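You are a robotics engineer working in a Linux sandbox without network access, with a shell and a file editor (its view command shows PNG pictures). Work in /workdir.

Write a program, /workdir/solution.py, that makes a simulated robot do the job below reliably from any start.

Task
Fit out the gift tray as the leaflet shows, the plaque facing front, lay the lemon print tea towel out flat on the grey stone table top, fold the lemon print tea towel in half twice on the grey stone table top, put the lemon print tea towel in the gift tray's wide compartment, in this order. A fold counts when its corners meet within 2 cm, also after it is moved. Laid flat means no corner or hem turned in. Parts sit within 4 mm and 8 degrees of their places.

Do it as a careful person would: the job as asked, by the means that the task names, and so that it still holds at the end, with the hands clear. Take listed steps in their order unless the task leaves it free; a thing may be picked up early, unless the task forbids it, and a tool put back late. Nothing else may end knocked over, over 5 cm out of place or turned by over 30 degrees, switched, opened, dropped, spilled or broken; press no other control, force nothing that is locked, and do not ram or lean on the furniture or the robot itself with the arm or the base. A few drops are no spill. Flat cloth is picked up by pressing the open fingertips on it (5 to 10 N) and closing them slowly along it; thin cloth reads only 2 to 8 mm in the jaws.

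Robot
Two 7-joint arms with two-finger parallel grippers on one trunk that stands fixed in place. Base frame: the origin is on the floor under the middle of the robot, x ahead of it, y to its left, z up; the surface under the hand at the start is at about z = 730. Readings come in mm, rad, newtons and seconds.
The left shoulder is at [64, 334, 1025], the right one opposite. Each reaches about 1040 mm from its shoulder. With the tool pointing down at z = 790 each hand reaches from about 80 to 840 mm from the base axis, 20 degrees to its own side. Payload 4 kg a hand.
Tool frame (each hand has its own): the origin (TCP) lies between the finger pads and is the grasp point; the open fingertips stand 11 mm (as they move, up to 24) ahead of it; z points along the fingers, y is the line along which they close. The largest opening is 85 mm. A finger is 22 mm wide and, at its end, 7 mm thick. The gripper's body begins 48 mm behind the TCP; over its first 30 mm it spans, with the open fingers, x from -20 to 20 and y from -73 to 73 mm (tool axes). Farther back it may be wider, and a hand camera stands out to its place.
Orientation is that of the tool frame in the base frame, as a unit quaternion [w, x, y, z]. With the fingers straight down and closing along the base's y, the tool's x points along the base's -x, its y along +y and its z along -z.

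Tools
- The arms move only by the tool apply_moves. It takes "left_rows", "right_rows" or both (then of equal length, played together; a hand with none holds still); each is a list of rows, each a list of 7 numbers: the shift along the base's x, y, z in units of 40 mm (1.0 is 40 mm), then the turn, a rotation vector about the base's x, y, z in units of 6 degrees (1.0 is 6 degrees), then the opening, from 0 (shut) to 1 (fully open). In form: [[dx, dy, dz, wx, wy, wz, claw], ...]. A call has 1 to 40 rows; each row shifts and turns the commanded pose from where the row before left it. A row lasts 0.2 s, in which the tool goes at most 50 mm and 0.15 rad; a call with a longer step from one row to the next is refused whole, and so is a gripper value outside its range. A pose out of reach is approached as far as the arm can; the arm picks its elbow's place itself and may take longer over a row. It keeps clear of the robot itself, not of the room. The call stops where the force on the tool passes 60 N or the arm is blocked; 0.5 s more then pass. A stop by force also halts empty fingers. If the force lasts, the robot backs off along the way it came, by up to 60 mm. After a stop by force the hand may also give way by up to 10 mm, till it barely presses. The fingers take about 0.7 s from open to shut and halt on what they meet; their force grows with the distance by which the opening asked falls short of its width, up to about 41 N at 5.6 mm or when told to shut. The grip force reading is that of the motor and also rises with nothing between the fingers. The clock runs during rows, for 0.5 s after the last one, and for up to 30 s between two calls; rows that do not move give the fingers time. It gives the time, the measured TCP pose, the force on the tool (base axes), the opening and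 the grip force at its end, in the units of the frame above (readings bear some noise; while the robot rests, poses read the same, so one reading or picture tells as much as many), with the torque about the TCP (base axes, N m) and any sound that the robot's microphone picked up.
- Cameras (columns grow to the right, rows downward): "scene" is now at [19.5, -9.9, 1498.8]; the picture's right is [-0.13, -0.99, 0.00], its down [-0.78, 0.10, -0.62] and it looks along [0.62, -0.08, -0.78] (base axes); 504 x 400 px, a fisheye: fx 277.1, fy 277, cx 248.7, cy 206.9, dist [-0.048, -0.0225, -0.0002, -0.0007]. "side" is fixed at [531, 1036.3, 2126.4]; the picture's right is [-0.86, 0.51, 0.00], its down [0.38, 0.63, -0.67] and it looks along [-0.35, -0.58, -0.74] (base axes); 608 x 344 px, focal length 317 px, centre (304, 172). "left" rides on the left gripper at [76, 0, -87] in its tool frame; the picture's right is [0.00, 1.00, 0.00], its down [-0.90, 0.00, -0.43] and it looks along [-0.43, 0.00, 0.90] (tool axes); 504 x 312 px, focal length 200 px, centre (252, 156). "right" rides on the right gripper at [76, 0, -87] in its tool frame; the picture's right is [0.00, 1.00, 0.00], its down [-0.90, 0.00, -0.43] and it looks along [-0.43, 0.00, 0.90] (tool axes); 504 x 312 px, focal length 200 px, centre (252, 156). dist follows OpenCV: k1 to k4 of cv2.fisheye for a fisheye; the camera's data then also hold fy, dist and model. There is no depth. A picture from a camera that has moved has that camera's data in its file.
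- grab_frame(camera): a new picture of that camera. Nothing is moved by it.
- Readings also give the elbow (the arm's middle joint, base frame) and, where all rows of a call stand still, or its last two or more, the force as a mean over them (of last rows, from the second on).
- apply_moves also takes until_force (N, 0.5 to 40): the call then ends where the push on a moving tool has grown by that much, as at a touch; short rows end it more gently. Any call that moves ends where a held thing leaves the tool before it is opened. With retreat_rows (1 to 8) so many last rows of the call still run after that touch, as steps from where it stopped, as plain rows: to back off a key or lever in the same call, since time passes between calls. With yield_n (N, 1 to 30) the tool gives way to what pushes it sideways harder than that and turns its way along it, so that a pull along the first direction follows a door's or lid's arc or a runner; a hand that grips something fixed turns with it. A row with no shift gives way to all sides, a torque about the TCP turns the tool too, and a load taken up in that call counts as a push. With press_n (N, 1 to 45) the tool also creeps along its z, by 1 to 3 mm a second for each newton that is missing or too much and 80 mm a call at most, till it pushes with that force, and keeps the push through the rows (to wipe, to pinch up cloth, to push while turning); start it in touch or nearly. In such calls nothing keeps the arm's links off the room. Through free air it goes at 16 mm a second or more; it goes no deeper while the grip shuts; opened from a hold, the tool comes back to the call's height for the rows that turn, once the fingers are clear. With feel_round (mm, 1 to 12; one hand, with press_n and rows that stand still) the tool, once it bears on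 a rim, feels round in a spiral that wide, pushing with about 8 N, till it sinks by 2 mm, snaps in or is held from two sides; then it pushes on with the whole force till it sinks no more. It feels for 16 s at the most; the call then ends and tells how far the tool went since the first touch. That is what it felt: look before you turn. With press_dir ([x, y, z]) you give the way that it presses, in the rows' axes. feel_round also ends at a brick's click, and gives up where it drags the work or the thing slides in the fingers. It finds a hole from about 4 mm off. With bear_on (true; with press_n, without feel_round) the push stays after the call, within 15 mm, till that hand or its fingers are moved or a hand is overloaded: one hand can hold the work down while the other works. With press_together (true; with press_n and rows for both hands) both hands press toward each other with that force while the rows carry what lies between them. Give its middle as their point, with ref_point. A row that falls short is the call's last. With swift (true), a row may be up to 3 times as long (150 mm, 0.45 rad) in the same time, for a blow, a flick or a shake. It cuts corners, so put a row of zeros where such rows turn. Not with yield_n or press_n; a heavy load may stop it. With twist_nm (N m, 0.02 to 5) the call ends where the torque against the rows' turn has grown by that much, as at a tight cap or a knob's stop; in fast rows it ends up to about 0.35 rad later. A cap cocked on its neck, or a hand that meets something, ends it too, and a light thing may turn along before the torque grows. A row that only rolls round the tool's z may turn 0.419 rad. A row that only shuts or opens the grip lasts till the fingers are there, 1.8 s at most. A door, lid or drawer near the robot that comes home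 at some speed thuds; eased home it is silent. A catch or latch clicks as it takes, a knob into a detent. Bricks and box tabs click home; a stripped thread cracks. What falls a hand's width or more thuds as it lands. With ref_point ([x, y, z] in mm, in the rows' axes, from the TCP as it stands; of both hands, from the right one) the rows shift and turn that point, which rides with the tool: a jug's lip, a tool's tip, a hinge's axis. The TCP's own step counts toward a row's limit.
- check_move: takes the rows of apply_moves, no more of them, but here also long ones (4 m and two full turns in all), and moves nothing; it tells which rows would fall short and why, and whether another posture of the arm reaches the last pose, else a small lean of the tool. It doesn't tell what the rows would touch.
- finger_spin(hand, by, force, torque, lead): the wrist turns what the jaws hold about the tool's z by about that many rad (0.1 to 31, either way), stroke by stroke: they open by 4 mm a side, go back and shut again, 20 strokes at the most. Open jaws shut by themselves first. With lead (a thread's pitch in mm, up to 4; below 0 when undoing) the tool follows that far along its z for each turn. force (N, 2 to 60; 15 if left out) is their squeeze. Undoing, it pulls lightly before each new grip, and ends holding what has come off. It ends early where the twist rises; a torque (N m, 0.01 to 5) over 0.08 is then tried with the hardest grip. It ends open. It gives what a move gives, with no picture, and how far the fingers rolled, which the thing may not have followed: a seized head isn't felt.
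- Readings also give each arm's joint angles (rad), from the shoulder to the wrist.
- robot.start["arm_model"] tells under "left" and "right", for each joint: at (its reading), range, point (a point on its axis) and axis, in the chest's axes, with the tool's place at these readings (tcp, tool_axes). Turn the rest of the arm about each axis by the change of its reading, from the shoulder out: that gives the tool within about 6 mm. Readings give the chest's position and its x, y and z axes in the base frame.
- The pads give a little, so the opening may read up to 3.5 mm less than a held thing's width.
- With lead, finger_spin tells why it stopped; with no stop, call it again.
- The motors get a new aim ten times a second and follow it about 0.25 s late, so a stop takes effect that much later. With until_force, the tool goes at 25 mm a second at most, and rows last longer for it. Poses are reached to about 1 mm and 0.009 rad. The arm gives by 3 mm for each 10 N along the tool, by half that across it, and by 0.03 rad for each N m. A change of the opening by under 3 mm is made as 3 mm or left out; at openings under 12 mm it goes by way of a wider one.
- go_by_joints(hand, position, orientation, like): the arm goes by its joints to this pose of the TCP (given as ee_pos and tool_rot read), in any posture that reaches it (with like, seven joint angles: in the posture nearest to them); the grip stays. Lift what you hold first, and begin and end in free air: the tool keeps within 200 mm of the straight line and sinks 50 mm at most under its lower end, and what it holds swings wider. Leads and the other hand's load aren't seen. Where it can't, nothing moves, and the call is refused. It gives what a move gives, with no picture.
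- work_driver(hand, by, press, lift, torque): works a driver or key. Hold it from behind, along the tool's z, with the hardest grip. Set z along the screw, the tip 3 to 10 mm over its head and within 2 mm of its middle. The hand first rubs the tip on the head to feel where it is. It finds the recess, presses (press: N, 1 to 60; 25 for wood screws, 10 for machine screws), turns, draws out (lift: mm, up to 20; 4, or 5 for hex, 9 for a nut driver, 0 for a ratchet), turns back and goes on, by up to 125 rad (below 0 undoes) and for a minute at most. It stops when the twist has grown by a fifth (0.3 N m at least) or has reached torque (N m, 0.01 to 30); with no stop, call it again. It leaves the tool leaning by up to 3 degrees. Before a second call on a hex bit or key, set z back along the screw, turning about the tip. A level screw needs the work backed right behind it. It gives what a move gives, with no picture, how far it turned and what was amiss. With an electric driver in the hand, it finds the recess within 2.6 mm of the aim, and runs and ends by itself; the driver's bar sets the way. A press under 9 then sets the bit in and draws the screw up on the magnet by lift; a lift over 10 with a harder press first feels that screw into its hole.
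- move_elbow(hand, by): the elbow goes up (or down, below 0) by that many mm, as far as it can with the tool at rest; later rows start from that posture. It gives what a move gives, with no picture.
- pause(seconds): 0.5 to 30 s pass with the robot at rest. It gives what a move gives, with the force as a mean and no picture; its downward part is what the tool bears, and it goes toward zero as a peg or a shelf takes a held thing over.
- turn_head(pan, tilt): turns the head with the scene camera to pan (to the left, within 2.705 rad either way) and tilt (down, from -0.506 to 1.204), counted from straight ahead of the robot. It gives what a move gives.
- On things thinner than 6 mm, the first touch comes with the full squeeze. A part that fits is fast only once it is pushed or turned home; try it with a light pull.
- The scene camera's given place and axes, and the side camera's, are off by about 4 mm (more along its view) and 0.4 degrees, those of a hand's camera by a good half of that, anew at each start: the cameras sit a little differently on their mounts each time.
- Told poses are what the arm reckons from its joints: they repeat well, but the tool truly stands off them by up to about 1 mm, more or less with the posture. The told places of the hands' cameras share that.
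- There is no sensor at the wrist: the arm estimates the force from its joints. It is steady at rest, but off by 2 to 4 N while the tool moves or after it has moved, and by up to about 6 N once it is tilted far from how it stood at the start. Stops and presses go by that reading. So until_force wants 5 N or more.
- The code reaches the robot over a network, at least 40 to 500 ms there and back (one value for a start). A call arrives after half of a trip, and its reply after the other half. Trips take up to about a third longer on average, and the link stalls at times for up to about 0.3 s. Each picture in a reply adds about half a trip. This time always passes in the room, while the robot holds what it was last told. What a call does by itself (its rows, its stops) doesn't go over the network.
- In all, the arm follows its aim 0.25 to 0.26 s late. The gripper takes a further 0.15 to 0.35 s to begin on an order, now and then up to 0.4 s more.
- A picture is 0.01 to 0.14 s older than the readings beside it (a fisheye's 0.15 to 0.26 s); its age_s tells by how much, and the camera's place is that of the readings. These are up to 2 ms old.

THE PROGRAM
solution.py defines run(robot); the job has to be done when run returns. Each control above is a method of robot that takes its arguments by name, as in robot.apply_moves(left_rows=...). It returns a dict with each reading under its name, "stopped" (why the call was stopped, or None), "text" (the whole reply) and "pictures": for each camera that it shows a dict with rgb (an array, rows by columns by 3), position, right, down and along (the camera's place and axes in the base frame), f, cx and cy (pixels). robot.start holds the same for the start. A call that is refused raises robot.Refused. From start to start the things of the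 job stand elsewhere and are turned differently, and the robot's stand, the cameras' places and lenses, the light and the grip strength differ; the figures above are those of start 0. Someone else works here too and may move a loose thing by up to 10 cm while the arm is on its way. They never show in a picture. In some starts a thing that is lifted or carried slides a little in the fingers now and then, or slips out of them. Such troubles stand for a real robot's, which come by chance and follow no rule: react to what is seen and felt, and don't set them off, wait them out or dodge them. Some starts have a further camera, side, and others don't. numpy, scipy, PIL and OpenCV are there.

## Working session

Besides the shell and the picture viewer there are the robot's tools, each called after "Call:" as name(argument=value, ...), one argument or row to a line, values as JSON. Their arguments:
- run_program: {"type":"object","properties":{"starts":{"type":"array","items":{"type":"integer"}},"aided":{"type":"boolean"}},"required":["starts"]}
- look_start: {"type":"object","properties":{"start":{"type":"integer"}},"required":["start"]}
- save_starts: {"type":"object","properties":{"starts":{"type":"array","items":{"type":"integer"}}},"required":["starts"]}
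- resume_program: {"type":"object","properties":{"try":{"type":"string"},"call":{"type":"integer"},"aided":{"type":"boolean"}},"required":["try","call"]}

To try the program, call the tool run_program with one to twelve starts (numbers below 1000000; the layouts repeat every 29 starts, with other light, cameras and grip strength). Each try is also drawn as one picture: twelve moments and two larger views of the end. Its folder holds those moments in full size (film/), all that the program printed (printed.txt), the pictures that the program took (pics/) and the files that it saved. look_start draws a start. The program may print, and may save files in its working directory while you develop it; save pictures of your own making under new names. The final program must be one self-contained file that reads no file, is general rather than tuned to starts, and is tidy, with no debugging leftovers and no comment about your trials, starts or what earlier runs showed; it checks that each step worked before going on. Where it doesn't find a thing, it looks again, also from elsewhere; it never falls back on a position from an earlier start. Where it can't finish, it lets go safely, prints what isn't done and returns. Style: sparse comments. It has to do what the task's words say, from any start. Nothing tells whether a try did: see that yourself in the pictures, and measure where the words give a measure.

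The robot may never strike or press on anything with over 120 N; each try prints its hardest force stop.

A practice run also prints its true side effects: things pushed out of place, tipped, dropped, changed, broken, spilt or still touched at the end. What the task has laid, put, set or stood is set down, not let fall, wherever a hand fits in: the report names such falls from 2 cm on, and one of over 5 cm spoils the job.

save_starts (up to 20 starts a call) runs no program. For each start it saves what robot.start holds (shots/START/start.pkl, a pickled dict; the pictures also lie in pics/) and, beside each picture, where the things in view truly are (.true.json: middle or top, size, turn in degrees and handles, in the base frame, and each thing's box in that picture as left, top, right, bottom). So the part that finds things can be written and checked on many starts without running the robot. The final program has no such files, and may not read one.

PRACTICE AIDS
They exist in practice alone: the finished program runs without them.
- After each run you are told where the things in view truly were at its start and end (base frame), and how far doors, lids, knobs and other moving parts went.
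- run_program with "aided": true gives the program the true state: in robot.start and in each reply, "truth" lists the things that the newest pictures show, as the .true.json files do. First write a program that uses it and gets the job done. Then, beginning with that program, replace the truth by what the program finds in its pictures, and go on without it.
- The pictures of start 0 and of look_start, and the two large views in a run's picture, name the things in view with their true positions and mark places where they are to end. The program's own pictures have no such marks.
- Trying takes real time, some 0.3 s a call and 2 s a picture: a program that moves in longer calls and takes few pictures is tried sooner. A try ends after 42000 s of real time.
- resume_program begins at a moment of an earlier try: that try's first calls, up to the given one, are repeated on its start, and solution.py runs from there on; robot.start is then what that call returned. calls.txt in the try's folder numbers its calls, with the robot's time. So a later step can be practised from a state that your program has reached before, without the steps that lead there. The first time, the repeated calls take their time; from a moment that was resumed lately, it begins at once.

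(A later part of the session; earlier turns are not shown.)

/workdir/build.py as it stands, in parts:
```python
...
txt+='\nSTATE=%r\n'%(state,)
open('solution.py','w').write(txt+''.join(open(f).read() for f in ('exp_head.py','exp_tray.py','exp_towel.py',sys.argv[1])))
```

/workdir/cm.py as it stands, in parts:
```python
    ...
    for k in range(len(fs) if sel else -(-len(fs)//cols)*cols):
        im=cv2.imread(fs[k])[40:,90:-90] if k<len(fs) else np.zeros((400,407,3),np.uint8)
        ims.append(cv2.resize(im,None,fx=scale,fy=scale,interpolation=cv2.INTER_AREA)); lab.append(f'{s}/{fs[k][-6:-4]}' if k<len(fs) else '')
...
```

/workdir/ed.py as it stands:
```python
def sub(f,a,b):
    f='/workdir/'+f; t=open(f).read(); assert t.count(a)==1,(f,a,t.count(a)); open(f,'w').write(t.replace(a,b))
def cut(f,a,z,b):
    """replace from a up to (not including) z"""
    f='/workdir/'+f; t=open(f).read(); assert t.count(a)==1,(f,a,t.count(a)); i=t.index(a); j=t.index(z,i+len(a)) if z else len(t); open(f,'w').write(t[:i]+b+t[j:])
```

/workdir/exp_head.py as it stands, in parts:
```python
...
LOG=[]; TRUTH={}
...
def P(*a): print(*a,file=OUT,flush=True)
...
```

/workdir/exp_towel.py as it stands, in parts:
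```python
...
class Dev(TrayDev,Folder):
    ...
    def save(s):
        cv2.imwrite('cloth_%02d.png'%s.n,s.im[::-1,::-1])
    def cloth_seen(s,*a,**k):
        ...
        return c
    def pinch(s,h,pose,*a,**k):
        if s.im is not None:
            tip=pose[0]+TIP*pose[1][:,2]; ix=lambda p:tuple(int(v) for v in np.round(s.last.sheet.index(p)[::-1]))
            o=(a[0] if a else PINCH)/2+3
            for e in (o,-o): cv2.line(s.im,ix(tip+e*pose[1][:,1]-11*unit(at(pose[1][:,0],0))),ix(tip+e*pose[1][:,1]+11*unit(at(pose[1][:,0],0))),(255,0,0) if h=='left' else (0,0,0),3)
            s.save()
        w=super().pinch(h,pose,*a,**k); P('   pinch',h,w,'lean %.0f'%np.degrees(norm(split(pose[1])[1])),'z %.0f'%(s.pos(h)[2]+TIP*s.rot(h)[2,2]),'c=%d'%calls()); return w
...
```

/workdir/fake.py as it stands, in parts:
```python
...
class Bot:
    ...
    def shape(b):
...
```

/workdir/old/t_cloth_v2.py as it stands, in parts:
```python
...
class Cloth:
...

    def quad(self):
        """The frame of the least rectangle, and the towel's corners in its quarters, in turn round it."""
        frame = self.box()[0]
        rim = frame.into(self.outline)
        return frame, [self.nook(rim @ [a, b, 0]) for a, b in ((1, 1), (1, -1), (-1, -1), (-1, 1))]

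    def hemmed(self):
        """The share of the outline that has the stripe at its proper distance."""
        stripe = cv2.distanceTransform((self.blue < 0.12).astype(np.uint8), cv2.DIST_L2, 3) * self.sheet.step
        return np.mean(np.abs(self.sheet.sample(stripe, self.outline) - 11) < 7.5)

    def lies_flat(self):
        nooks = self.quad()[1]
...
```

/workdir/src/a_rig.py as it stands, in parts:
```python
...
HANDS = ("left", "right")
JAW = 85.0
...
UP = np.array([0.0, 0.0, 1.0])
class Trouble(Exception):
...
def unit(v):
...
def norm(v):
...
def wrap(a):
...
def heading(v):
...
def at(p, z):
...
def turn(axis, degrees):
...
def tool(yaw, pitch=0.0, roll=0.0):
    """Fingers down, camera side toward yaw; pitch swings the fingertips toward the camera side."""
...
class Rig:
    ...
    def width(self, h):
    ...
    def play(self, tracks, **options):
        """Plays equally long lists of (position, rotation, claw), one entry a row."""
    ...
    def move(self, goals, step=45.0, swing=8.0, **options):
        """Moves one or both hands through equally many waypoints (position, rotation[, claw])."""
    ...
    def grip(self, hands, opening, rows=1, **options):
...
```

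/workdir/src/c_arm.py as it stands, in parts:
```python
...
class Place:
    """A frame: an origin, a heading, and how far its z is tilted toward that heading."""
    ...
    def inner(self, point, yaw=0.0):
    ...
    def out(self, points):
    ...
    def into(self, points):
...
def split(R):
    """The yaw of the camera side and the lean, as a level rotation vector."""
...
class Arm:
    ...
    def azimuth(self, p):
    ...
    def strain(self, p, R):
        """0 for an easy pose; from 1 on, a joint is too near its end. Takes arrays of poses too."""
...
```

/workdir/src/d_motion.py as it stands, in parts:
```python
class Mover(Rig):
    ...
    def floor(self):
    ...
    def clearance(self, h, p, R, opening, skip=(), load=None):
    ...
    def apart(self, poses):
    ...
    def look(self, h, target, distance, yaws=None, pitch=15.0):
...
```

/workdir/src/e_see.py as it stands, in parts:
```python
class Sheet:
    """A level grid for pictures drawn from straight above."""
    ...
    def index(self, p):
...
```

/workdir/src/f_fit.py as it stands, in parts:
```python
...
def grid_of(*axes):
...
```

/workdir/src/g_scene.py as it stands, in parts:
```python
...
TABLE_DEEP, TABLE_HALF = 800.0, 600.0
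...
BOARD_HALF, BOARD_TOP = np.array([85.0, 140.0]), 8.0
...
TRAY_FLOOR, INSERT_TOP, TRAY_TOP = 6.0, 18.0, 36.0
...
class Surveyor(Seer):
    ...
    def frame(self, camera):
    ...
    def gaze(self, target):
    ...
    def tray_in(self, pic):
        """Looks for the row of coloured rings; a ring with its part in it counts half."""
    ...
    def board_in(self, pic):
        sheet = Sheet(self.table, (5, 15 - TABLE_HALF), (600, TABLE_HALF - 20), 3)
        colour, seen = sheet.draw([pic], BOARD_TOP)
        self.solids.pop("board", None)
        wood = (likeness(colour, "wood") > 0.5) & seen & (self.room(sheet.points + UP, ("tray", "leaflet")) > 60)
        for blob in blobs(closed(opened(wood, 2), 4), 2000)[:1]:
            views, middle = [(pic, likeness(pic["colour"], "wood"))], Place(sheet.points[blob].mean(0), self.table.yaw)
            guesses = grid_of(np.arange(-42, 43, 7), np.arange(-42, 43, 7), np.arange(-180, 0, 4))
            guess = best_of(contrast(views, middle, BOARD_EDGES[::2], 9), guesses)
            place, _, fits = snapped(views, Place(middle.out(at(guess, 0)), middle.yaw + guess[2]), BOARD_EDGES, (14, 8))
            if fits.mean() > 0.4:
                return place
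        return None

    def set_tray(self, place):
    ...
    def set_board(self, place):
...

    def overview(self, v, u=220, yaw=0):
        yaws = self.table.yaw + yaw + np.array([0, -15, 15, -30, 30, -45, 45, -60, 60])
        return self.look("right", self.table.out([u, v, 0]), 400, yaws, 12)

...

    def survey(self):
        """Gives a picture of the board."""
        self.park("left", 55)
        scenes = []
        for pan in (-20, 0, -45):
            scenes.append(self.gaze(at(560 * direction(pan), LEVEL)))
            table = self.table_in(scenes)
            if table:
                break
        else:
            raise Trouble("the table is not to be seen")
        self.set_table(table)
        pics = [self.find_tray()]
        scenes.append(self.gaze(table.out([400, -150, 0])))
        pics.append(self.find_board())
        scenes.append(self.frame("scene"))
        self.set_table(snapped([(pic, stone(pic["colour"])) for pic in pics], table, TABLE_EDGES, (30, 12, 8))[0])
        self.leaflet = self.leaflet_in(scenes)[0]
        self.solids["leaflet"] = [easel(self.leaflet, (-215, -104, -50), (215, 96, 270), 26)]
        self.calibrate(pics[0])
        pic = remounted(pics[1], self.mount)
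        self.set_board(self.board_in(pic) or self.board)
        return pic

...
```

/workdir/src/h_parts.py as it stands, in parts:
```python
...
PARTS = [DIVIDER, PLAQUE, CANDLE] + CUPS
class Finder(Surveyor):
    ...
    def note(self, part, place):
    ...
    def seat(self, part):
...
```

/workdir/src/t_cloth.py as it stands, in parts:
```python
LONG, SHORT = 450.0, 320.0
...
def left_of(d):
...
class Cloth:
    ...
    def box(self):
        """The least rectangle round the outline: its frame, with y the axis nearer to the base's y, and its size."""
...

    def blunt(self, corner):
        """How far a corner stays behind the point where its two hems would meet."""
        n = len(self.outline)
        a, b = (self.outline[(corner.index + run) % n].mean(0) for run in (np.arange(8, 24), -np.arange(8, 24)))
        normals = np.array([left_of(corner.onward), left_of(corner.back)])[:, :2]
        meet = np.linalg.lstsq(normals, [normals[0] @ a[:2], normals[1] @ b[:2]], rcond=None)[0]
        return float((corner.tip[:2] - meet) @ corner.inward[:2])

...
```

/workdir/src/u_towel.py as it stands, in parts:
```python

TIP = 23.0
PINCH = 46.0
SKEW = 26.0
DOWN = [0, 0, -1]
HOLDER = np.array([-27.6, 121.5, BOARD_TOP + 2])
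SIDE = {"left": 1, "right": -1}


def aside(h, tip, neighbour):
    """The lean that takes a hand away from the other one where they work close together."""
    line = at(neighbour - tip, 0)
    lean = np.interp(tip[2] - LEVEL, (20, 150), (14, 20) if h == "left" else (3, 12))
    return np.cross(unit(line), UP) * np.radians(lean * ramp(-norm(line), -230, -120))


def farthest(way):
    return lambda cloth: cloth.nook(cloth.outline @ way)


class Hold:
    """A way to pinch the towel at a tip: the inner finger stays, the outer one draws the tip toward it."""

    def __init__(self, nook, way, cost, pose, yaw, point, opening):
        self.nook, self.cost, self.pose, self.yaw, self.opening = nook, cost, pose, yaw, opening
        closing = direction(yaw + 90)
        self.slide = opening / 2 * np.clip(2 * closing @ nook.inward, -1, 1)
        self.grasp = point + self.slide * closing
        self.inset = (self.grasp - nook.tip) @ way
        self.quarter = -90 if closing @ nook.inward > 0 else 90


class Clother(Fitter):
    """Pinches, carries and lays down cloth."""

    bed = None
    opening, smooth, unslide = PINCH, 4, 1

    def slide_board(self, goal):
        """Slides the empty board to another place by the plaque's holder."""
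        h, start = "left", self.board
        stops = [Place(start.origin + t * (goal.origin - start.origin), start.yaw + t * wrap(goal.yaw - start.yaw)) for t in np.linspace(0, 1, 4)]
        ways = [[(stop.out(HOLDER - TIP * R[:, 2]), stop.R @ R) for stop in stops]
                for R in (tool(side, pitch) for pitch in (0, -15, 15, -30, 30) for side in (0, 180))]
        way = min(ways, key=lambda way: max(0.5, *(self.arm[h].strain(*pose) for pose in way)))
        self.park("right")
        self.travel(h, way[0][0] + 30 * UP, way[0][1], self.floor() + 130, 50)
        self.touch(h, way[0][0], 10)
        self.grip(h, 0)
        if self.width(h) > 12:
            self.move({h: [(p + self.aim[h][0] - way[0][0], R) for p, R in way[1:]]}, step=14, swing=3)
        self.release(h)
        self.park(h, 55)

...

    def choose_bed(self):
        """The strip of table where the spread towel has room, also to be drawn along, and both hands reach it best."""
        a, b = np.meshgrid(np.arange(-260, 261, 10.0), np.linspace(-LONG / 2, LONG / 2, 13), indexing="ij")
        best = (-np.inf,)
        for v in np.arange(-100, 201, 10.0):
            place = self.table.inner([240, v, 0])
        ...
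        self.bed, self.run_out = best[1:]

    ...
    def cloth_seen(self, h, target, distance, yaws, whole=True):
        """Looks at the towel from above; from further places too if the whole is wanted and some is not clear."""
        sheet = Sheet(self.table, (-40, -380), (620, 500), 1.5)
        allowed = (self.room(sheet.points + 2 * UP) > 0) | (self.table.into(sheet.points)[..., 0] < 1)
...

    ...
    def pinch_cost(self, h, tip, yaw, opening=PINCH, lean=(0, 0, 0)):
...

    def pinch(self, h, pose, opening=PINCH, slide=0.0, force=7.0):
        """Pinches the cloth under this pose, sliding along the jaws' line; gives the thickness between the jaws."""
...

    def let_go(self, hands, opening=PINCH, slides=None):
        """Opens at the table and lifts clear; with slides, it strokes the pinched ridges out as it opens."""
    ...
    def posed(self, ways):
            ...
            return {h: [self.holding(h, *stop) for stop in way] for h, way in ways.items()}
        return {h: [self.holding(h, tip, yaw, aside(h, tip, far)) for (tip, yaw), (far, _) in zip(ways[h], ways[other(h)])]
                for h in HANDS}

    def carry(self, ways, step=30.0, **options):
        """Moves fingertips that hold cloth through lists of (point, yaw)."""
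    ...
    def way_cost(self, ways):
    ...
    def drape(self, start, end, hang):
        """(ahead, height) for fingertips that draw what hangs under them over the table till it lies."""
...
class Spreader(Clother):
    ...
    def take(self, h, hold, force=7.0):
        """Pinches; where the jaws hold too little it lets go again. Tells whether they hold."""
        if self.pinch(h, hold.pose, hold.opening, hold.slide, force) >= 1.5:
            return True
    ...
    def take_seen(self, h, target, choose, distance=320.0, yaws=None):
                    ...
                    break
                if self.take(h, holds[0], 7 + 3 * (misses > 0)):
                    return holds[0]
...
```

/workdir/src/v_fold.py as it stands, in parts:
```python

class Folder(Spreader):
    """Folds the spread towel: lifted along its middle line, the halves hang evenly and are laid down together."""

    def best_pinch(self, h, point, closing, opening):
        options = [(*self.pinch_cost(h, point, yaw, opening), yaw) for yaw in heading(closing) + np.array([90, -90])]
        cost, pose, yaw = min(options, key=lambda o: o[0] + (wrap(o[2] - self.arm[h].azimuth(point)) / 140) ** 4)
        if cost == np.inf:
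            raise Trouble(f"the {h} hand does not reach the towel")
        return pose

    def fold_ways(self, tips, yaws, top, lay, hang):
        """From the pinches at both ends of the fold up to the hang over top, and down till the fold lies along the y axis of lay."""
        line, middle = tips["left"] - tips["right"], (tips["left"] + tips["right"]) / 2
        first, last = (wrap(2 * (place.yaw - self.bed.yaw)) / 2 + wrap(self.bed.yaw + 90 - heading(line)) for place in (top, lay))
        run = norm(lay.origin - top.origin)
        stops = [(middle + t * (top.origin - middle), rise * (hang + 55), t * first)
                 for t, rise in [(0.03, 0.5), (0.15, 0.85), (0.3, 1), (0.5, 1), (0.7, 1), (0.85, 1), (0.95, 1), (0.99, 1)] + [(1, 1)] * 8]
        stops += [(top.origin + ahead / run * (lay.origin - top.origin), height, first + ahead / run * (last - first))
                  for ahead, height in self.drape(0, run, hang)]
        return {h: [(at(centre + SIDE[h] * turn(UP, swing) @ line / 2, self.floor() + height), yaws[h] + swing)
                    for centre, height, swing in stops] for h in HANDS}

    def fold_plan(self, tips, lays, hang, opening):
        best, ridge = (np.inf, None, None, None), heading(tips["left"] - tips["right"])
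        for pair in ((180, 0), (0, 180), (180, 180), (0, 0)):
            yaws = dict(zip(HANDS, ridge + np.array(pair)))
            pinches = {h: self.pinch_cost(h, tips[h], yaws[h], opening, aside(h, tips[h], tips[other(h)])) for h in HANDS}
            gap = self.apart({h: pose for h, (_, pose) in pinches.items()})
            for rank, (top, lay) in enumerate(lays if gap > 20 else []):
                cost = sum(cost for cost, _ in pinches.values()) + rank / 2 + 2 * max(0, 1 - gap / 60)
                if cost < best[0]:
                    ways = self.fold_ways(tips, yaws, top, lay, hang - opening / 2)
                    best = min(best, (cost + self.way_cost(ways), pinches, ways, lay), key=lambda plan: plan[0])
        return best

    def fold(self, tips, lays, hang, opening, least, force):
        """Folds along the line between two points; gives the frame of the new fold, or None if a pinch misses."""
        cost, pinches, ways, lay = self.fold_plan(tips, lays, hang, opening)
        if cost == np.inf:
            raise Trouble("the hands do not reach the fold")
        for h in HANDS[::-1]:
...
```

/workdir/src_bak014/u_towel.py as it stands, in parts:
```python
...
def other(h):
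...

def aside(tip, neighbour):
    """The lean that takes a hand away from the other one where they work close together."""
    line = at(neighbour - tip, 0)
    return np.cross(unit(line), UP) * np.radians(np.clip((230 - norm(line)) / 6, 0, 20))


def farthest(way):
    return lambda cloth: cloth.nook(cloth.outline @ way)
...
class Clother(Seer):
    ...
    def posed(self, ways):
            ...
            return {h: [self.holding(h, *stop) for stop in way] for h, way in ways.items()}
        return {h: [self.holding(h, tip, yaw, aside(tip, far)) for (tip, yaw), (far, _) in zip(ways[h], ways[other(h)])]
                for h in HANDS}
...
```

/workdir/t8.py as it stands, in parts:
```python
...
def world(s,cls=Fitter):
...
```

View /workdir/v/a.png

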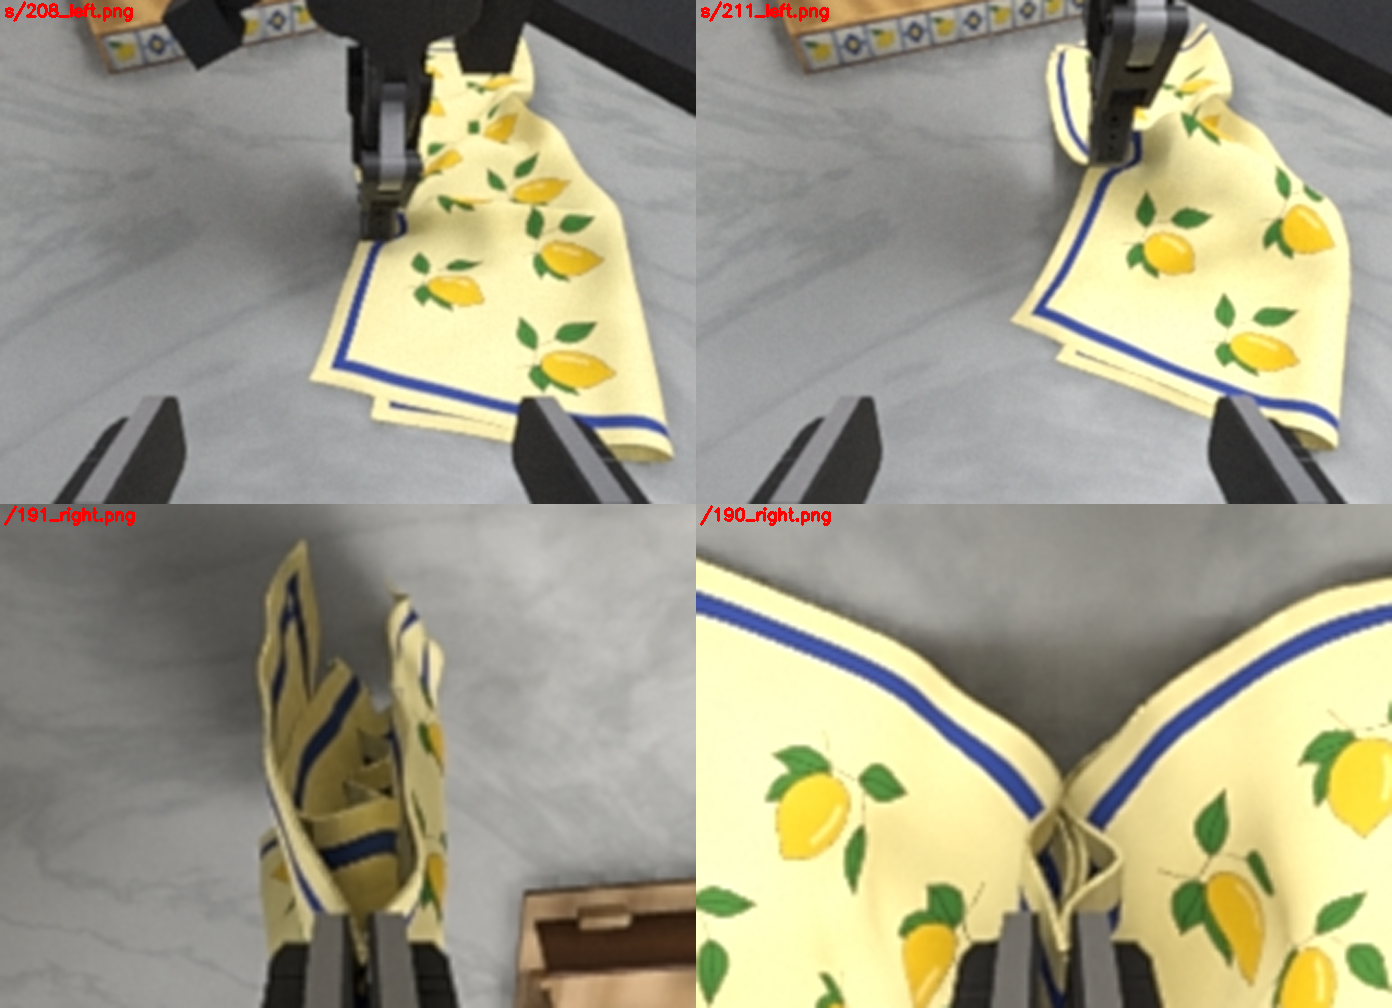

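```bash
cd /workdir && cp -r src src_bak021 && python3 - <<'EOF'
from ed import *
f='src/g_scene.py'
sub(f,'(600, TABLE_HALF - 20), 3)','(TABLE_DEEP - 10, TABLE_HALF - 20), 3)')
cut(f,'    def overview','    def survey','''    def overview(self, v, u=220, yaw=0, h="right"):
        yaws = self.table.yaw + yaw + np.array([0, -15, 15, -30, 30, -45, 45, -60, 60])
        return self.look(h, self.table.out([u, v, 0]), 400, yaws, 12)

    def find_tray(self):
        first = -380 if self.tray is None else max(self.table.into(self.tray.origin)[1], -380)
        for v, u in ((first, 190), (-300, 300), (0, 220), (380, 220)):
            pic = self.overview(v, u)
            place, _, fits = self.tray_in(pic)
            if fits.mean() > (0.6 if self.tray is None else 0.3):
                self.set_tray(place)
                return pic
        raise Trouble("the tray is not to be seen")

    def find_board(self):
        for v, u, yaw in ((385, 190, 85), (300, 280, 60), (0, 220, 0), (-380, 220, 0)):
            pic = self.overview(v, u, yaw)
            place = self.board_in(pic)
            if place:
                self.set_board(place)
                return pic
        raise Trouble("the board with the parts is not to be seen")

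''')
open('src/s_slide.py','w').write('''

TIP = 23.0
BOARD_HANDLES = [((60, -98, BOARD_TOP + 2), 90)]
TRAY_HANDLES = [((-146, 0, 16), 90), ((0, 134, 16), 0), ((0, -134, 16), 0)]


class Slider(Fitter):
    """Slides the empty board out of the way and the tray within reach of both hands, and both back again."""

    def slide(self, name, start, goal, point, yaw):
        stops = [Place(start.origin + t * (goal.origin - start.origin), start.yaw + t * wrap(goal.yaw - start.yaw))
                 for t in np.linspace(0, 1, 4)]
        options = []
        for h in HANDS:
            for side, pitch in grid_of((0, 180), range(-40, 41, 10)):
                R = tool(yaw + side, pitch)
                way = [(stop.out(point + 11 * abs(R[2, 0]) * UP - TIP * R[:, 2]), stop.R @ R) for stop in stops]
                cost = self.cost(h, *way[0], 50, (name,), (0, 80)) + max(self.arm[h].strain(*pose) for pose in way) ** 4
                cost += self.cost(h, *way[-1], 50, set(self.solids) - {"room", "leaflet"}, (0, 80)) + (pitch / 40) ** 2
                options.append((cost, h, way))
        cost, h, way = min(options, key=lambda option: option[0])
        if cost == np.inf:
            raise Trouble(f"the {name} cannot be reached")
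        self.park(other(h), 30)
        self.travel(h, way[0][0] + 32 * UP, way[0][1], self.floor() + 130, 56)
        if not self.touch(h, way[0][0], 10):
            self.grip(h, 0)
            if self.width(h) > 3:
                self.move({h: way[1:]}, step=18, swing=3)
        self.release(h)
        self.park(h, 30)

    def shift_board(self, goal):
        for attempt in range(4):
            self.set_board(self.board_in(self.gaze(self.board.origin)) or self.board)
            if norm(self.board.origin - goal.origin) < 25 and abs(wrap(self.board.yaw - goal.yaw)) < 12:
                return
            self.slide("board", self.board, goal, *BOARD_HANDLES[0])
            self.set_board(goal)
        raise Trouble("the board does not slide")

    def shift_tray(self, goal):
        for attempt in range(4):
            self.find_tray()
            for part in PARTS:
                self.note(part, self.seat(part))
            if norm(self.tray.origin - goal.origin) < 20 and abs(wrap(self.tray.yaw - goal.yaw)) < 10:
                return
            handle = max(TRAY_HANDLES, key=lambda handle: self.table.into(self.tray.out(handle[0]))[1])
            self.slide("tray", self.tray, goal, *handle)
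            self.set_tray(goal)
        raise Trouble("the tray does not slide")
''')
f='src/u_towel.py'
sub(f,'TIP = 23.0\n','')
sub(f,'HOLDER = np.array([-27.6, 121.5, BOARD_TOP + 2])\n','')
sub(f,'class Clother(Fitter)','class Clother(Slider)')
cut(f,'    def slide_board','    def choose_bed','')
cut(f,'def aside(h','def farthest','''def aside(tip, neighbour):
    """The lean that takes a hand away from the other one where they work close together."""
    line = at(neighbour - tip, 0)
    return np.cross(unit(line), UP) * np.radians(np.clip((180 - norm(line)) / 4, 0, 20))


''')
sub(f,'aside(h, tip, far))','aside(tip, far))')
sub(f,'np.arange(-100, 201, 10.0)','np.arange(-100, 321, 10.0)')
sub(f,'Sheet(self.table, (-40, -380), (620, 500), 1.5)','Sheet(self.table, (-40, -340), (620, 640), 1.5)')
cut(f,'    def pinch(self','    def let_go','''    def pinch(self, poses, opening=PINCH, slides=None, force=7.0):
        """Pinches the cloth under these poses, sliding along the jaws' line; gives the least thickness between the jaws."""
        tracks = {}
        for h, (p, R) in poses.items():
            self.travel(h, p + 28 * UP, R, self.floor() + 130, opening)
        for h, (p, R) in poses.items():
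            self.touch(h, p - 14 * UP)
            p, shift = at(p, self.aim[h][0][2]), -slides[h] * unit(at(R[:, 1], 0)) if slides else 0
            rows = [(p + min(1.15 * t, 1) * shift, R, (1 - t) * opening / JAW) for t in np.linspace(0, 1, int(opening / 4.5) + 1)]
            tracks[h] = rows[:1] * 2 + rows + rows[-1:] * 2
        self.play(tracks, press_n=force, press_dir=DOWN)
        return min(self.width(h) for h in poses)

''')
sub(f,'self.pinch(h, hold.pose, hold.opening, hold.slide, force) >= 1.5','self.pinch({h: hold.pose}, hold.opening, {h: hold.slide}, force) >= 1.5')
sub(f,'7 + 3 * (misses > 0)','7 + 2 * (misses > 0)')
sub('src/t_cloth.py','    def blunt(self','''    def quad(self):
        """The four outermost points: near right, far right, far left, near left."""
        flat = self.box()[0].into(self.outline)
        return self.outline[np.argmax(flat[:, :2] @ np.array([[-1, 1, 1, -1], [-1, -1, 1, 1]]), 0)]

    def rim(self, point, inward):
        """Where the line through a point close to the outline crosses it."""
        line = self.outline - point
        close = (abs(line @ left_of(inward)) < 9) & (abs(line @ inward) < 60)
        return point + inward * (np.median(line[close] @ inward) if close.any() else 0)

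    def blunt(self''')
open('src/v_fold.py','w').write('''

class Folder(Spreader):
    """Folds the spread towel: lifted along its middle line, the halves hang evenly and are laid down together."""

    def moving(self, tips, yaws, swing, lay, path):
        """The ways of both hands from their pinches up, round by the swing, and along a path (ahead, height) in a frame."""
        line, middle = tips["left"] - tips["right"], (tips["left"] + tips["right"]) / 2
        top = lay.out([path[0][0], 0, path[0][1]])
        stops = [(at(middle, middle[2] + rise * (top[2] - middle[2])), 0) for rise in (0.05, 0.95, 1)]
        count = int(max(norm(top - stops[-1][0]) / 16, abs(swing) / 4, 3))
        stops += [(at(middle + t * (top - middle), top[2]), t * swing) for t in np.sin(np.linspace(0, np.pi / 2, count)) ** 2]
        stops += [(lay.out([ahead, 0, height]), swing) for ahead, height in path[:1] * 8 + path]
        return {h: [(centre + SIDE[h] * turn(UP, turned) @ line / 2, yaws[h] + turned) for centre, turned in stops] for h in HANDS}

    def best_move(self, tips, lays, opening):
        """The yaws of both hands and their ways, for the easiest of these lays (swing, frame, path)."""
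        best, ridge = (np.inf,), heading(tips["left"] - tips["right"])
        for pair in ((180, 180), (0, 0), (0, 180), (180, 0)):
            yaws = dict(zip(HANDS, ridge + np.array(pair)))
            for rank, lay in enumerate(lays):
                ways = self.moving(tips, yaws, *lay)
                twist = max(abs(wrap(yaw - self.arm[h].azimuth(p))) for h in HANDS for p, yaw in ways[h])
                cost = sum(self.pinch_cost(h, tips[h], yaws[h], opening)[0] for h in HANDS) + rank / 2 + (twist / 135) ** 8
                if cost < best[0]:
                    best = min(best, (cost + self.way_cost({h: way[::-3] for h, way in ways.items()}), yaws, ways), key=lambda o: o[0])
        if best[0] == np.inf:
            raise Trouble("the hands do not reach the towel together")
        return best[1:]

    def fold(self, tips, lays, half, opening, least):
        """Folds along the line between two points and lays the halves down in one of these frames."""
        ridge, hang = heading(tips["left"] - tips["right"]), half - opening / 2
        start = -half / 2 - 90
        path = [(start, hang + 55)] + self.drape(start, hang - half / 2, hang)
        yaws, ways = self.best_move(tips, [(wrap(2 * (lay.yaw + 90 - ridge)) / 2, lay, path) for lay in lays], opening)
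        if self.pinch({h: self.pinch_cost(h, tips[h], yaws[h], opening)[1] for h in HANDS[::-1]}, opening, force=8) < least:
            self.let_go(HANDS, opening, dict.fromkeys(HANDS, 0))
            return False
        self.carry(ways, 24)
        self.let_go(HANDS, 26)
        return True

    def fold_place(self):
        """Where the folded towel is to lie: in front of the robot as far as the table allows."""
        return self.table.inner([230, np.clip(self.table.into([480, 50, 0])[1], 100, 440), 0])

    def first_fold(self, cloth, opening=50.0):
        a, b, c, d = cloth.quad()
        inward = unit(b + c - a - d)
        tips = {"left": cloth.rim((a + d) / 2, inward) + 17 * inward, "right": cloth.rim((b + c) / 2, inward) - 17 * inward}
        return self.fold(tips, [self.fold_place().inner([10, 0, 0], 90)], LONG / 2, opening, 1.5)

    def second_fold(self, cloth, opening=60.0):
        a, b, c, d = cloth.quad()
        inward = unit(a + b - c - d)
        tips = {"left": cloth.rim((c + d) / 2, inward) + 16 * inward, "right": cloth.rim((a + b) / 2, inward) - 24 * inward}
        return self.fold(tips, [self.fold_place().inner([0, 0, 0], 180)], SHORT / 2, opening, 1.5)

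    def serving_place(self):
        """Where the tray stands next to the folded towel."""
        reach = self.table.into(self.tray.out(grid_of((-150, 150), (-138, 138), (0,))))[:, 1].max()
        shift = self.table.into(self.fold_place().origin)[1] - LONG / 4 - 50 - reach
        return Place(self.tray.origin + shift * self.table.R[:, 1], self.tray.yaw)

    def move_pack(self, cloth, lays, path, opening=62.0, outside=6.0, roll=4.0, sliding=1):
        """Pinches the pack at both ends of its last fold and drapes it."""
        a, b, c, d = cloth.quad()
        inward, along = unit(b + c - a - d), unit(d - a)
        rims = {"left": cloth.rim(d - 20 * along, inward), "right": cloth.rim(a + 24 * along, inward)}
        depth = opening / 2 * (1 + sliding) - outside
        tips = {h: rim + depth * inward for h, rim in rims.items()}
        ahead, hang = heading(tips["left"] - tips["right"]) + 90, SHORT / 2 - opening + outside
        yaws, ways = self.best_move(tips, [(wrap(lay.yaw - ahead), lay, path(hang)) for lay in lays], opening)
        Rs = {h: turn(left_of(-inward), roll) @ tool(yaws[h]) for h in HANDS[::-1]}
        slides = {h: -sliding * opening / 2 * np.sign(R[:, 1] @ inward) for h, R in Rs.items()}
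        self.pinch({h: (rims[h] + (opening / 2 - outside) * inward - TIP * R[:, 2], R) for h, R in Rs.items()}, opening, slides)
        self.carry(ways, 24)
        self.let_go(HANDS, opening, slides)

    def put_in_tray(self, cloth, **how):
        lays = [self.tray.inner([-46, 0, TRAY_FLOOR], yaw) for yaw in (0, 180)]
        path = lambda hang: [(-125, hang + 85), (-118, hang + 38), (-96, hang + 16)] + self.drape(-90, hang - SHORT / 4, hang)[1:]
        self.move_pack(cloth, lays, path, **how)
''')
f='exp_towel.py'
cut(f,'    def pinch(s,h','    def carry','''    def pinch(s,poses,*a,**k):
        for h,pose in poses.items() if s.im is not None else ():
            tip=pose[0]+TIP*pose[1][:,2]; ix=lambda p:tuple(int(v) for v in np.round(s.last.sheet.index(p)[::-1]))
            o=(a[0] if a else PINCH)/2+3
            for e in (o,-o): cv2.line(s.im,ix(tip+e*pose[1][:,1]-11*unit(at(pose[1][:,0],0))),ix(tip+e*pose[1][:,1]+11*unit(at(pose[1][:,0],0))),(255,0,0) if h=='left' else (0,0,0),3)
            s.save()
        w=super().pinch(poses,*a,**k); P('   pinch',*['%s %s/%.0f'%(h,s.width(h),s.now[h+'_grasp_force']) for h in poses]); return w
    def slide(s,name,a,b,*k):
        n=len(LOG); super().slide(name,a,b,*k); P('   slid',name,round(norm(a.origin-b.origin)),'F',max(round(norm(e[2].get(h+'_contact_force',0))) for e in LOG[n:] for h in HANDS))
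''')
sub(f,"cv2.imwrite('cloth_%02d.png'%s.n,s.im[::-1,::-1])","k=int(np.clip(s.last.sheet.index(s.last.middle)[1]-204,0,s.im.shape[1]-407)); cv2.imwrite('cloth_%02d.png'%s.n,s.im[:400,k:k+407][::-1,::-1])")
sub('cm.py','[40:,90:-90]','')
EOF
cat > t15.py <<'EOF'
from t8 import *
import sys
class G(Folder):
    def park(s,*a): pass
    def travel(s,h,p,R,*a): s.log.append('%s%.0f'%(h[0],np.degrees(np.arccos(-R[2,2]))))
    def touch(s,*a): return True
    def release(s,h): pass
    def pinch(s,poses,*a,**k): s.log.append('P%.1f/%.0f'%(max(s.arm[h].strain(*p) for h,p in poses.items()),s.apart(poses))); return 5
    def carry(s,ways,*a):
        po=s.posed(ways); s.log.append('c%.1f l%.0f t%.0f sw%.0f'%(s.way_cost(ways),max(np.degrees(np.arccos(-R[2,2])) for h in po for p,R in po[h]),max(abs(wrap(y-s.arm[h].azimuth(p))) for h in ways for p,y in ways[h]),ways['left'][-1][1]-ways['left'][0][1]))
    def let_go(s,*a): pass
class C:
    def __init__(s,pl,a,b): s.q=pl.out(np.array([[-a,-b,0],[a,-b,0],[a,b,0],[-a,b,0]])/2)
    def quad(s): return s.q
    def rim(s,p,i): return p
for s in range(29):
    g=world(s,G); g.log=[]
    try:
        for p in PARTS: g.note(p,g.seat(p))
        home=g.board; goal=g.table.inner([625,g.table.into(home.origin)[1],0],-90); g.slide('board',home,goal,*BOARD_HANDLES[0]); g.set_board(goal); g.choose_bed()
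        g.first_fold(C(g.bed,SHORT,LONG)); g.second_fold(C(g.fold_place(),SHORT,LONG/2))
        t=g.serving_place(); g.slide('tray',g.tray,t,*max(TRAY_HANDLES,key=lambda h:g.table.into(g.tray.out(h[0]))[1])); g.log.append(str(round(norm(t.origin-g.tray.origin)))); g.set_tray(t)
        for p in PARTS: g.note(p,g.seat(p))
        g.put_in_tray(C(g.fold_place(),SHORT/2,LONG/2))
    except Trouble as e: g.log.append(str(e))
    print(s,round(wrap(g.tray.yaw-g.table.yaw)),g.table.into(g.bed.origin)[:2].round().astype(int).tolist(),int(g.run_out),*g.log)
EOF
python3 t15.py
```

```text
0 172 [245, 320] 235 r10 the hands do not reach the towel together
1 163 [245, 170] 235 l10 the hands do not reach the towel together
2 -131 [245, 320] 235 l30 the hands do not reach the towel together
3 -96 [245, 190] 235 l10 the hands do not reach the towel together
4 -83 [245, 320] 235 l30 the hands do not reach the towel together
5 -101 [245, 300] 235 r10 the hands do not reach the towel together
6 -78 [245, 100] 235 r40 the hands do not reach the towel together
7 -2 [245, 300] 235 l20 the hands do not reach the towel togetherTraceback (most recent call last):
  File "/workdir/t15.py", line 26, in <module>
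    print(s,round(wrap(g.tray.yaw-g.table.yaw)),g.table.into(g.bed.origin)[:2].round().astype(int).tolist(),int(g.run_out),*g.log)
                                                             ^^^^^^^^^^^^
AttributeError: 'NoneType' object has no attribute 'origin'
```

```bash
cd /workdir && cat > t16.py <<'EOF'
exec(open('t15.py').read().split('for s in range(29)')[0])
g=world(3,G); g.log=[]
for p in PARTS: g.note(p,g.seat(p))
goal=g.table.inner([625,380,0],-90); g.set_board(goal); g.choose_bed()
def wc(ways):
    po=g.posed(ways)
    for h in HANDS: print(h,[round(float(g.arm[h].strain(*p)),1) for p in po[h]],[round(g.clearance(h,*p,10)) for p in po[h]])
    print([round(g.apart(dict(zip(ways,pr)))) for pr in zip(*po.values())]); return Folder.way_cost(g,ways)
g.way_cost=wc
try: g.first_fold(C(g.bed,SHORT,LONG))
except Trouble as e: print(e)
print([(s,g.table.into(g.board.origin)[:2].round().astype(int).tolist(),round(wrap(g.board.yaw-g.table.yaw))) for s in range(29) for g in [world(s,G)]])
EOF
python3 t16.py
```

```text
left [0.0, 0.0, 0.0, 0.0, 0.0, 0.0, 0.0, 0.0, 0.0] [310, 360, 348, 348, 348, 348, 349, 406, 423]
right [0.3, 0.0, 0.0, 0.0, 0.0, 0.0, 0.0, 0.4, 0.4] [91, 141, 155, 155, 155, 155, 188, 267, 276]
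[71, 57, -27, -27, -27, -27, -11, 21, 29]
left [0.0, 0.0, 0.0, 0.0, 0.0, 0.0, 0.0, 0.0, 0.0] [369, 392, 353, 353, 353, 353, 388, 420, 434]
right [0.3, 0.5, 1.1, 1.1, 1.1, 1.1, 1.0, 0.7, 0.6] [91, 141, 155, 155, 155, 155, 188, 267, 279]
[71, 57, -27, -27, -27, -27, -11, 21, 29]
left [0.0, 0.0, 0.0, 0.0, 0.0, 0.0, 0.0, 0.0, 0.0] [369, 392, 353, 353, 353, 353, 388, 420, 434]
right [0.3, 0.0, 0.0, 0.0, 0.0, 0.0, 0.0, 0.4, 0.4] [91, 141, 155, 155, 155, 155, 188, 267, 276]
[71, 57, -27, -27, -27, -27, -11, 21, 29]
left [0.0, 0.0, 0.0, 0.0, 0.0, 0.0, 0.0, 0.0, 0.0] [310, 360, 348, 348, 348, 348, 349, 406, 423]
right [0.3, 0.5, 1.1, 1.1, 1.1, 1.1, 1.0, 0.7, 0.6] [91, 141, 155, 155, 155, 155, 188, 267, 279]
[71, 57, -27, -27, -27, -27, -11, 21, 29]
the hands do not reach the towel together
[(0, [191, 324], -69), (1, [219, 311], -74), (2, [185, 328], -84), (3, [188, 344], -90), (4, [181, 346], -90), (5, [181, 334], -112), (6, [192, 344], -92), (7, [180, 334], -80), (8, [182, 356], -89), (9, [195, 311], -83), (10, [207, 319], -85), (11, [220, 373], -79), (12, [191, 345], -90), (13, [178, 351], -80), (14, [203, 363], -90), (15, [203, 316], -106), (16, [215, 352], -68), (17, [190, 336], -91), (18, [192, 346], -90), (19, [184, 366], -80), (20, [230, 331], -72), (21, [191, 332], -93), (22, [184, 346], -89), (23, [190, 334], -95), (24, [190, 345], -90), (25, [171, 331], -83), (26, [184, 367], -74), (27, [190, 338], -96), (28, [188, 344], -90)]
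```

```bash
cd /workdir && python3 - <<'EOF'
from ed import *
f='src/s_slide.py'
cut(f,'    def slide(self','        if cost == np.inf','''    def slide(self, name, start, goal, point, yaw):
        """Slides a thing by a handle to the goal, or half of the way where that is easier; gives its new place."""
        options = []
        for side, pitch, share in grid_of((0, 180), range(-30, 31, 10), (1, 0.5)):
            stops = [Place(start.origin + t * (goal.origin - start.origin), start.yaw + t * wrap(goal.yaw - start.yaw))
                     for t in np.linspace(0, share, 4)]
            R = tool(yaw + side, pitch)
            way = [(stop.out(point + 11 * abs(R[2, 0]) * UP - TIP * R[:, 2]), stop.R @ R) for stop in stops]
            for h in HANDS:
                cost = self.cost(h, *way[0], 50, (name,), (0, 80)) + max(self.arm[h].strain(*pose) for pose in way) ** 4
                cost += self.cost(h, *way[-1], 50, set(self.solids) - {"room", "leaflet"}, (0, 80))
                options.append((cost + (pitch / 30) ** 2 - 4 * share, h, way, stops[-1]))
        cost, h, way, end = min(options, key=lambda option: option[0])
''')
cut(f,'        if not self.touch(h, way','    def shift_board','''        if not self.touch(h, way[0][0], 10):
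            self.grip(h, 0)
        held = 3 < self.width(h) < 40
        if held:
            self.move({h: way[1:]}, step=18, swing=3)
        self.release(h)
        self.park(h, 30)
        return end if held else start

''')
sub(f,'''            self.slide("board", self.board, goal, *BOARD_HANDLES[0])
            self.set_board(goal)
''','''            self.set_board(self.slide("board", self.board, goal, *BOARD_HANDLE))
''')
sub(f,'''            self.slide("tray", self.tray, goal, *handle)
            self.set_tray(goal)
''','''            self.set_tray(self.slide("tray", self.tray, goal, *handle))
''')
sub(f,'BOARD_HANDLES = [((60, -98, BOARD_TOP + 2), 90)]','BOARD_HANDLE = ((60, -98, BOARD_TOP + 2), 90)')
sub(f,'''        for attempt in range(4):
            self.set_board(''','''        for attempt in range(5):
            self.set_board(''')
f='src/v_fold.py'
cut(f,'    def best_move','    def serving_place','''    def best_move(self, pairs, lays, opening):
        """The easiest of these pairs of tips and lays (frame, path), as the tips, the hands' yaws and their ways."""
        best = (np.inf,)
        for tips in (dict(zip(HANDS, pair)) for pair in pairs):
            ridge = heading(tips["left"] - tips["right"])
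            for sides in ((180, 180), (0, 0), (0, 180), (180, 0)):
                yaws = dict(zip(HANDS, ridge + np.array(sides)))
                for rank, (lay, path) in enumerate(lays):
                    swing = wrap(lay.yaw + 90 - ridge)
                    ways = self.moving(tips, yaws, swing if len(pairs) == 1 else wrap(2 * swing) / 2, lay, path)
                    twist = max(abs(wrap(yaw - self.arm[h].azimuth(p))) for h in HANDS for p, yaw in ways[h])
                    cost = sum(self.pinch_cost(h, tips[h], yaws[h], opening)[0] for h in HANDS) + rank / 20 + (twist / 140) ** 8
                    if cost < best[0]:
                        cost += self.way_cost({h: way[:1] + way[::-3] for h, way in ways.items()})
                        best = min(best, (cost, tips, yaws, ways), key=lambda option: option[0])
        if best[0] == np.inf:
            raise Trouble("the hands do not reach the towel together")
        return best[1:]

    def fold(self, cloth, ends, places, half, opening, inset):
        """Folds along the line between two points of the outline and lays the halves down at one of these places."""
        inward, hang, start = unit(ends[1] - ends[0]), half - opening / 2, -half / 2 - 80
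        pair = [cloth.rim(end, way) + inset * way for end, way in zip(ends, (inward, -inward))]
        path = [(start, hang + 55)] + self.drape(start, hang - half / 2, hang)
        tips, yaws, ways = self.best_move([pair, pair[::-1]], [(place, path) for place in places], opening)
        if self.pinch({h: self.pinch_cost(h, tips[h], yaws[h], opening)[1] for h in HANDS[::-1]}, opening, force=8) < 1.5:
            self.let_go(HANDS, opening, dict.fromkeys(HANDS, 0))
            return False
        self.carry(ways, 24)
        self.let_go(HANDS, 26)
        return True

    def fold_place(self):
        """Where the folded towel is to lie: in front of the robot as far as the table allows."""
        return self.table.inner([240, np.clip(self.table.into([480, 60, 0])[1], 100, 450), 0])

    def first_fold(self, cloth, opening=50.0):
        a, b, c, d = cloth.quad()
        ahead = self.table.into([480, 0, 0])[1]
        places = [self.table.inner([240, np.clip(ahead + shift, 60, 425 + yaw / 3), 0], yaw) for shift in (0, 50, -50) for yaw in (-90, 90)]
        return self.fold(cloth, ((a + d) / 2, (b + c) / 2), places, LONG / 2, opening, 17)

    def second_fold(self, cloth, opening=60.0):
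        a, b, c, d = cloth.quad()
        return self.fold(cloth, ((a + b) / 2, (c + d) / 2), [self.fold_place()], SHORT / 2, opening, 22)

''')
cut(f,'    def move_pack',None,'''    def move_pack(self, cloth, places, path, opening=62.0, outside=6.0, roll=4.0, sliding=1):
        """Pinches the pack at both ends of its last fold and drapes it."""
        a, b, c, d = cloth.quad()
        inward, along = unit(a + d - b - c), unit(c - b)
        rims = {"left": cloth.rim(c - 22 * along, inward), "right": cloth.rim(b + 22 * along, inward)}
        depth, hang = opening / 2 * (1 + sliding) - outside, SHORT / 2 - opening + outside
        _, yaws, ways = self.best_move([[rims[h] + depth * inward for h in HANDS]], [(place, path(hang)) for place in places], opening)
        Rs = {h: turn(left_of(-inward), roll) @ tool(yaws[h]) for h in HANDS[::-1]}
        slides = {h: -sliding * opening / 2 * np.sign(R[:, 1] @ inward) for h, R in Rs.items()}
        self.pinch({h: (rims[h] + (opening / 2 - outside) * inward - TIP * R[:, 2], R) for h, R in Rs.items()}, opening, slides)
        self.carry(ways, 24)
        self.let_go(HANDS, opening, slides)

    def put_in_tray(self, cloth, **how):
        places = [self.tray.inner([-46, 0, TRAY_FLOOR], yaw) for yaw in (0, 180)]
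        path = lambda hang: [(-125, hang + 85), (-118, hang + 38), (-96, hang + 16)] + self.drape(-90, hang - SHORT / 4, hang)[1:]
        self.move_pack(cloth, places, path, **how)
''')
sub('t15.py',"g.slide('board',home,goal,*BOARD_HANDLES[0]); g.set_board(goal);","[g.set_board(g.slide('board',g.board,goal,*BOARD_HANDLE)) for k in range(3) if norm(g.board.origin-goal.origin)>1];")
sub('t15.py',"g.slide('tray',g.tray,t,*max(TRAY_HANDLES,key=lambda h:g.table.into(g.tray.out(h[0]))[1])); g.log.append(str(round(norm(t.origin-g.tray.origin))))","e=g.slide('tray',g.tray,t,*max(TRAY_HANDLES,key=lambda h:g.table.into(g.tray.out(h[0]))[1])); g.log.append('%d/%d'%(norm(e.origin-g.tray.origin),norm(t.origin-g.tray.origin)))")
EOF
time python3 t15.py
```

```text
0 172 [50, -30] 40 r10 r10 r10 the hands do not reach the towel together
1 163 [50, 30] 40 l10 l10 l10 P0.0/104 c0.3 l26 t81 sw0 the hands do not reach the towel together
2 -131 [95, -10] 85 r0 r0 r0 the hands do not reach the towel together
3 -96 [225, 0] 215 l10 l10 l10 P0.4/63 c0.3 l26 t50 sw0 the hands do not reach the towel together
4 -83 [210, 10] 200 l30 l30 l30 the hands do not reach the towel together
5 -101 [70, 30] 60 r10 r10 r10 the hands do not reach the towel together
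6 -78 [245, 20] 235 l0 l0 l0 P0.3/86 c0.3 l20 t56 sw0 the hands do not reach the towel together
7 -2 [245, -30] 235 r10 r10 r10 P0.6/-86 c0.7 l36 t65 sw0 the hands do not reach the towel together
8 -87 [245, 0] 235 l0 l0 l0 P0.5/73 c0.3 l24 t53 sw0 P0.0/85 c0.0 l0 t134 sw0 r0 0/230 the hands do not reach the towel together
9 -166 [140, -30] 130 l0 l0 l0 P0.0/90 c0.3 l16 t73 sw0 the hands do not reach the towel together
10 177 [245, -30] 235 l0 l0 l0 P0.0/97 c0.3 l16 t60 sw0 P0.0/42 c0.3 l0 t134 sw0 r0 0/227 P0.0/42 c2.0 l0 t125 sw-3
11 -89 [245, 10] 235 r0 r0 r0 the hands do not reach the towel together
12 -75 [230, 20] 220 l20 l20 l20 P0.5/-87 c1.3 l30 t58 sw0 the hands do not reach the towel together
13 -97 [245, 10] 235 l10 l10 l10 P0.0/95 c0.3 lnan t56 sw0 P0.0/85 c0.0 l0 t134 sw0 r0 0/164 the hands do not reach the towel together
14 -84 [245, 20] 235 l10 l10 l10 P0.5/40 c2.4 l24 t57 sw0 the hands do not reach the towel together
15 -100 [30, 300] 20 r10 r10 r10 the hands do not reach the towel together
16 171 [245, -20] 235 l10 l10 l10 the hands do not reach the towel together
17 -86 [230, -10] 220 r10 r10 r10 the hands do not reach the towel together
18 -86 [245, 10] 235 l0 l0 l0 P0.3/95 c0.2 l20 t55 sw0 the hands do not reach the towel together
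19 -101 [240, 20] 230 l20 l20 l20 the hands do not reach the towel together
20 -86 [65, -20] 55 r10 r10 r10 the hands do not reach the towel together
21 -10 [245, 0] 235 l0 l0 l0 P0.0/80 c0.2 l18 t61 sw0 P0.0/42 c0.3 l0 t124 sw0 r0 0/199 P0.0/42 c2.1 l6 t128 sw-10
22 -93 [245, 0] 235 r10 r10 r10 the hands do not reach the towel together
23 -86 [245, -10] 235 l0 l0 l0 P0.1/95 c0.2 lnan t52 sw0 P0.0/85 c0.0 l0 t134 sw0 r0 0/220 the hands do not reach the towel together
24 -94 [240, 10] 230 l20 l20 l20 the hands do not reach the towel together
25 -88 [55, -10] 45 l20 l20 l20 the hands do not reach the towel together
26 -85 [245, 10] 235 r0 r0 r0 the hands do not reach the towel together
27 -92 [245, -20] 235 l0 l0 l0 P0.4/82 c0.2 l16 t59 sw0 the hands do not reach the towel together
28 -103 [85, 20] 75 l10 l10 l10 P0.0/123 c0.2 l16 t76 sw0 P0.0/42 c0.3 l0 t124 sw0 r0 0/149 the hands do not reach the towel together/workdir/t15.py:10: RuntimeWarning: invalid value encountered in arccos
  po=s.posed(ways); s.log.append('c%.1f l%.0f t%.0f sw%.0f'%(s.way_cost(ways),max(np.degrees(np.arccos(-R[2,2])) for h in po for p,R in po[h]),max(abs(wrap(y-s.arm[h].azimuth(p))) for h in ways for p,y in ways[h]),ways['left'][-1][1]-ways['left'][0][1]))

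real	0m33.759s
user	0m33.306s
sys	0m0.072s
```

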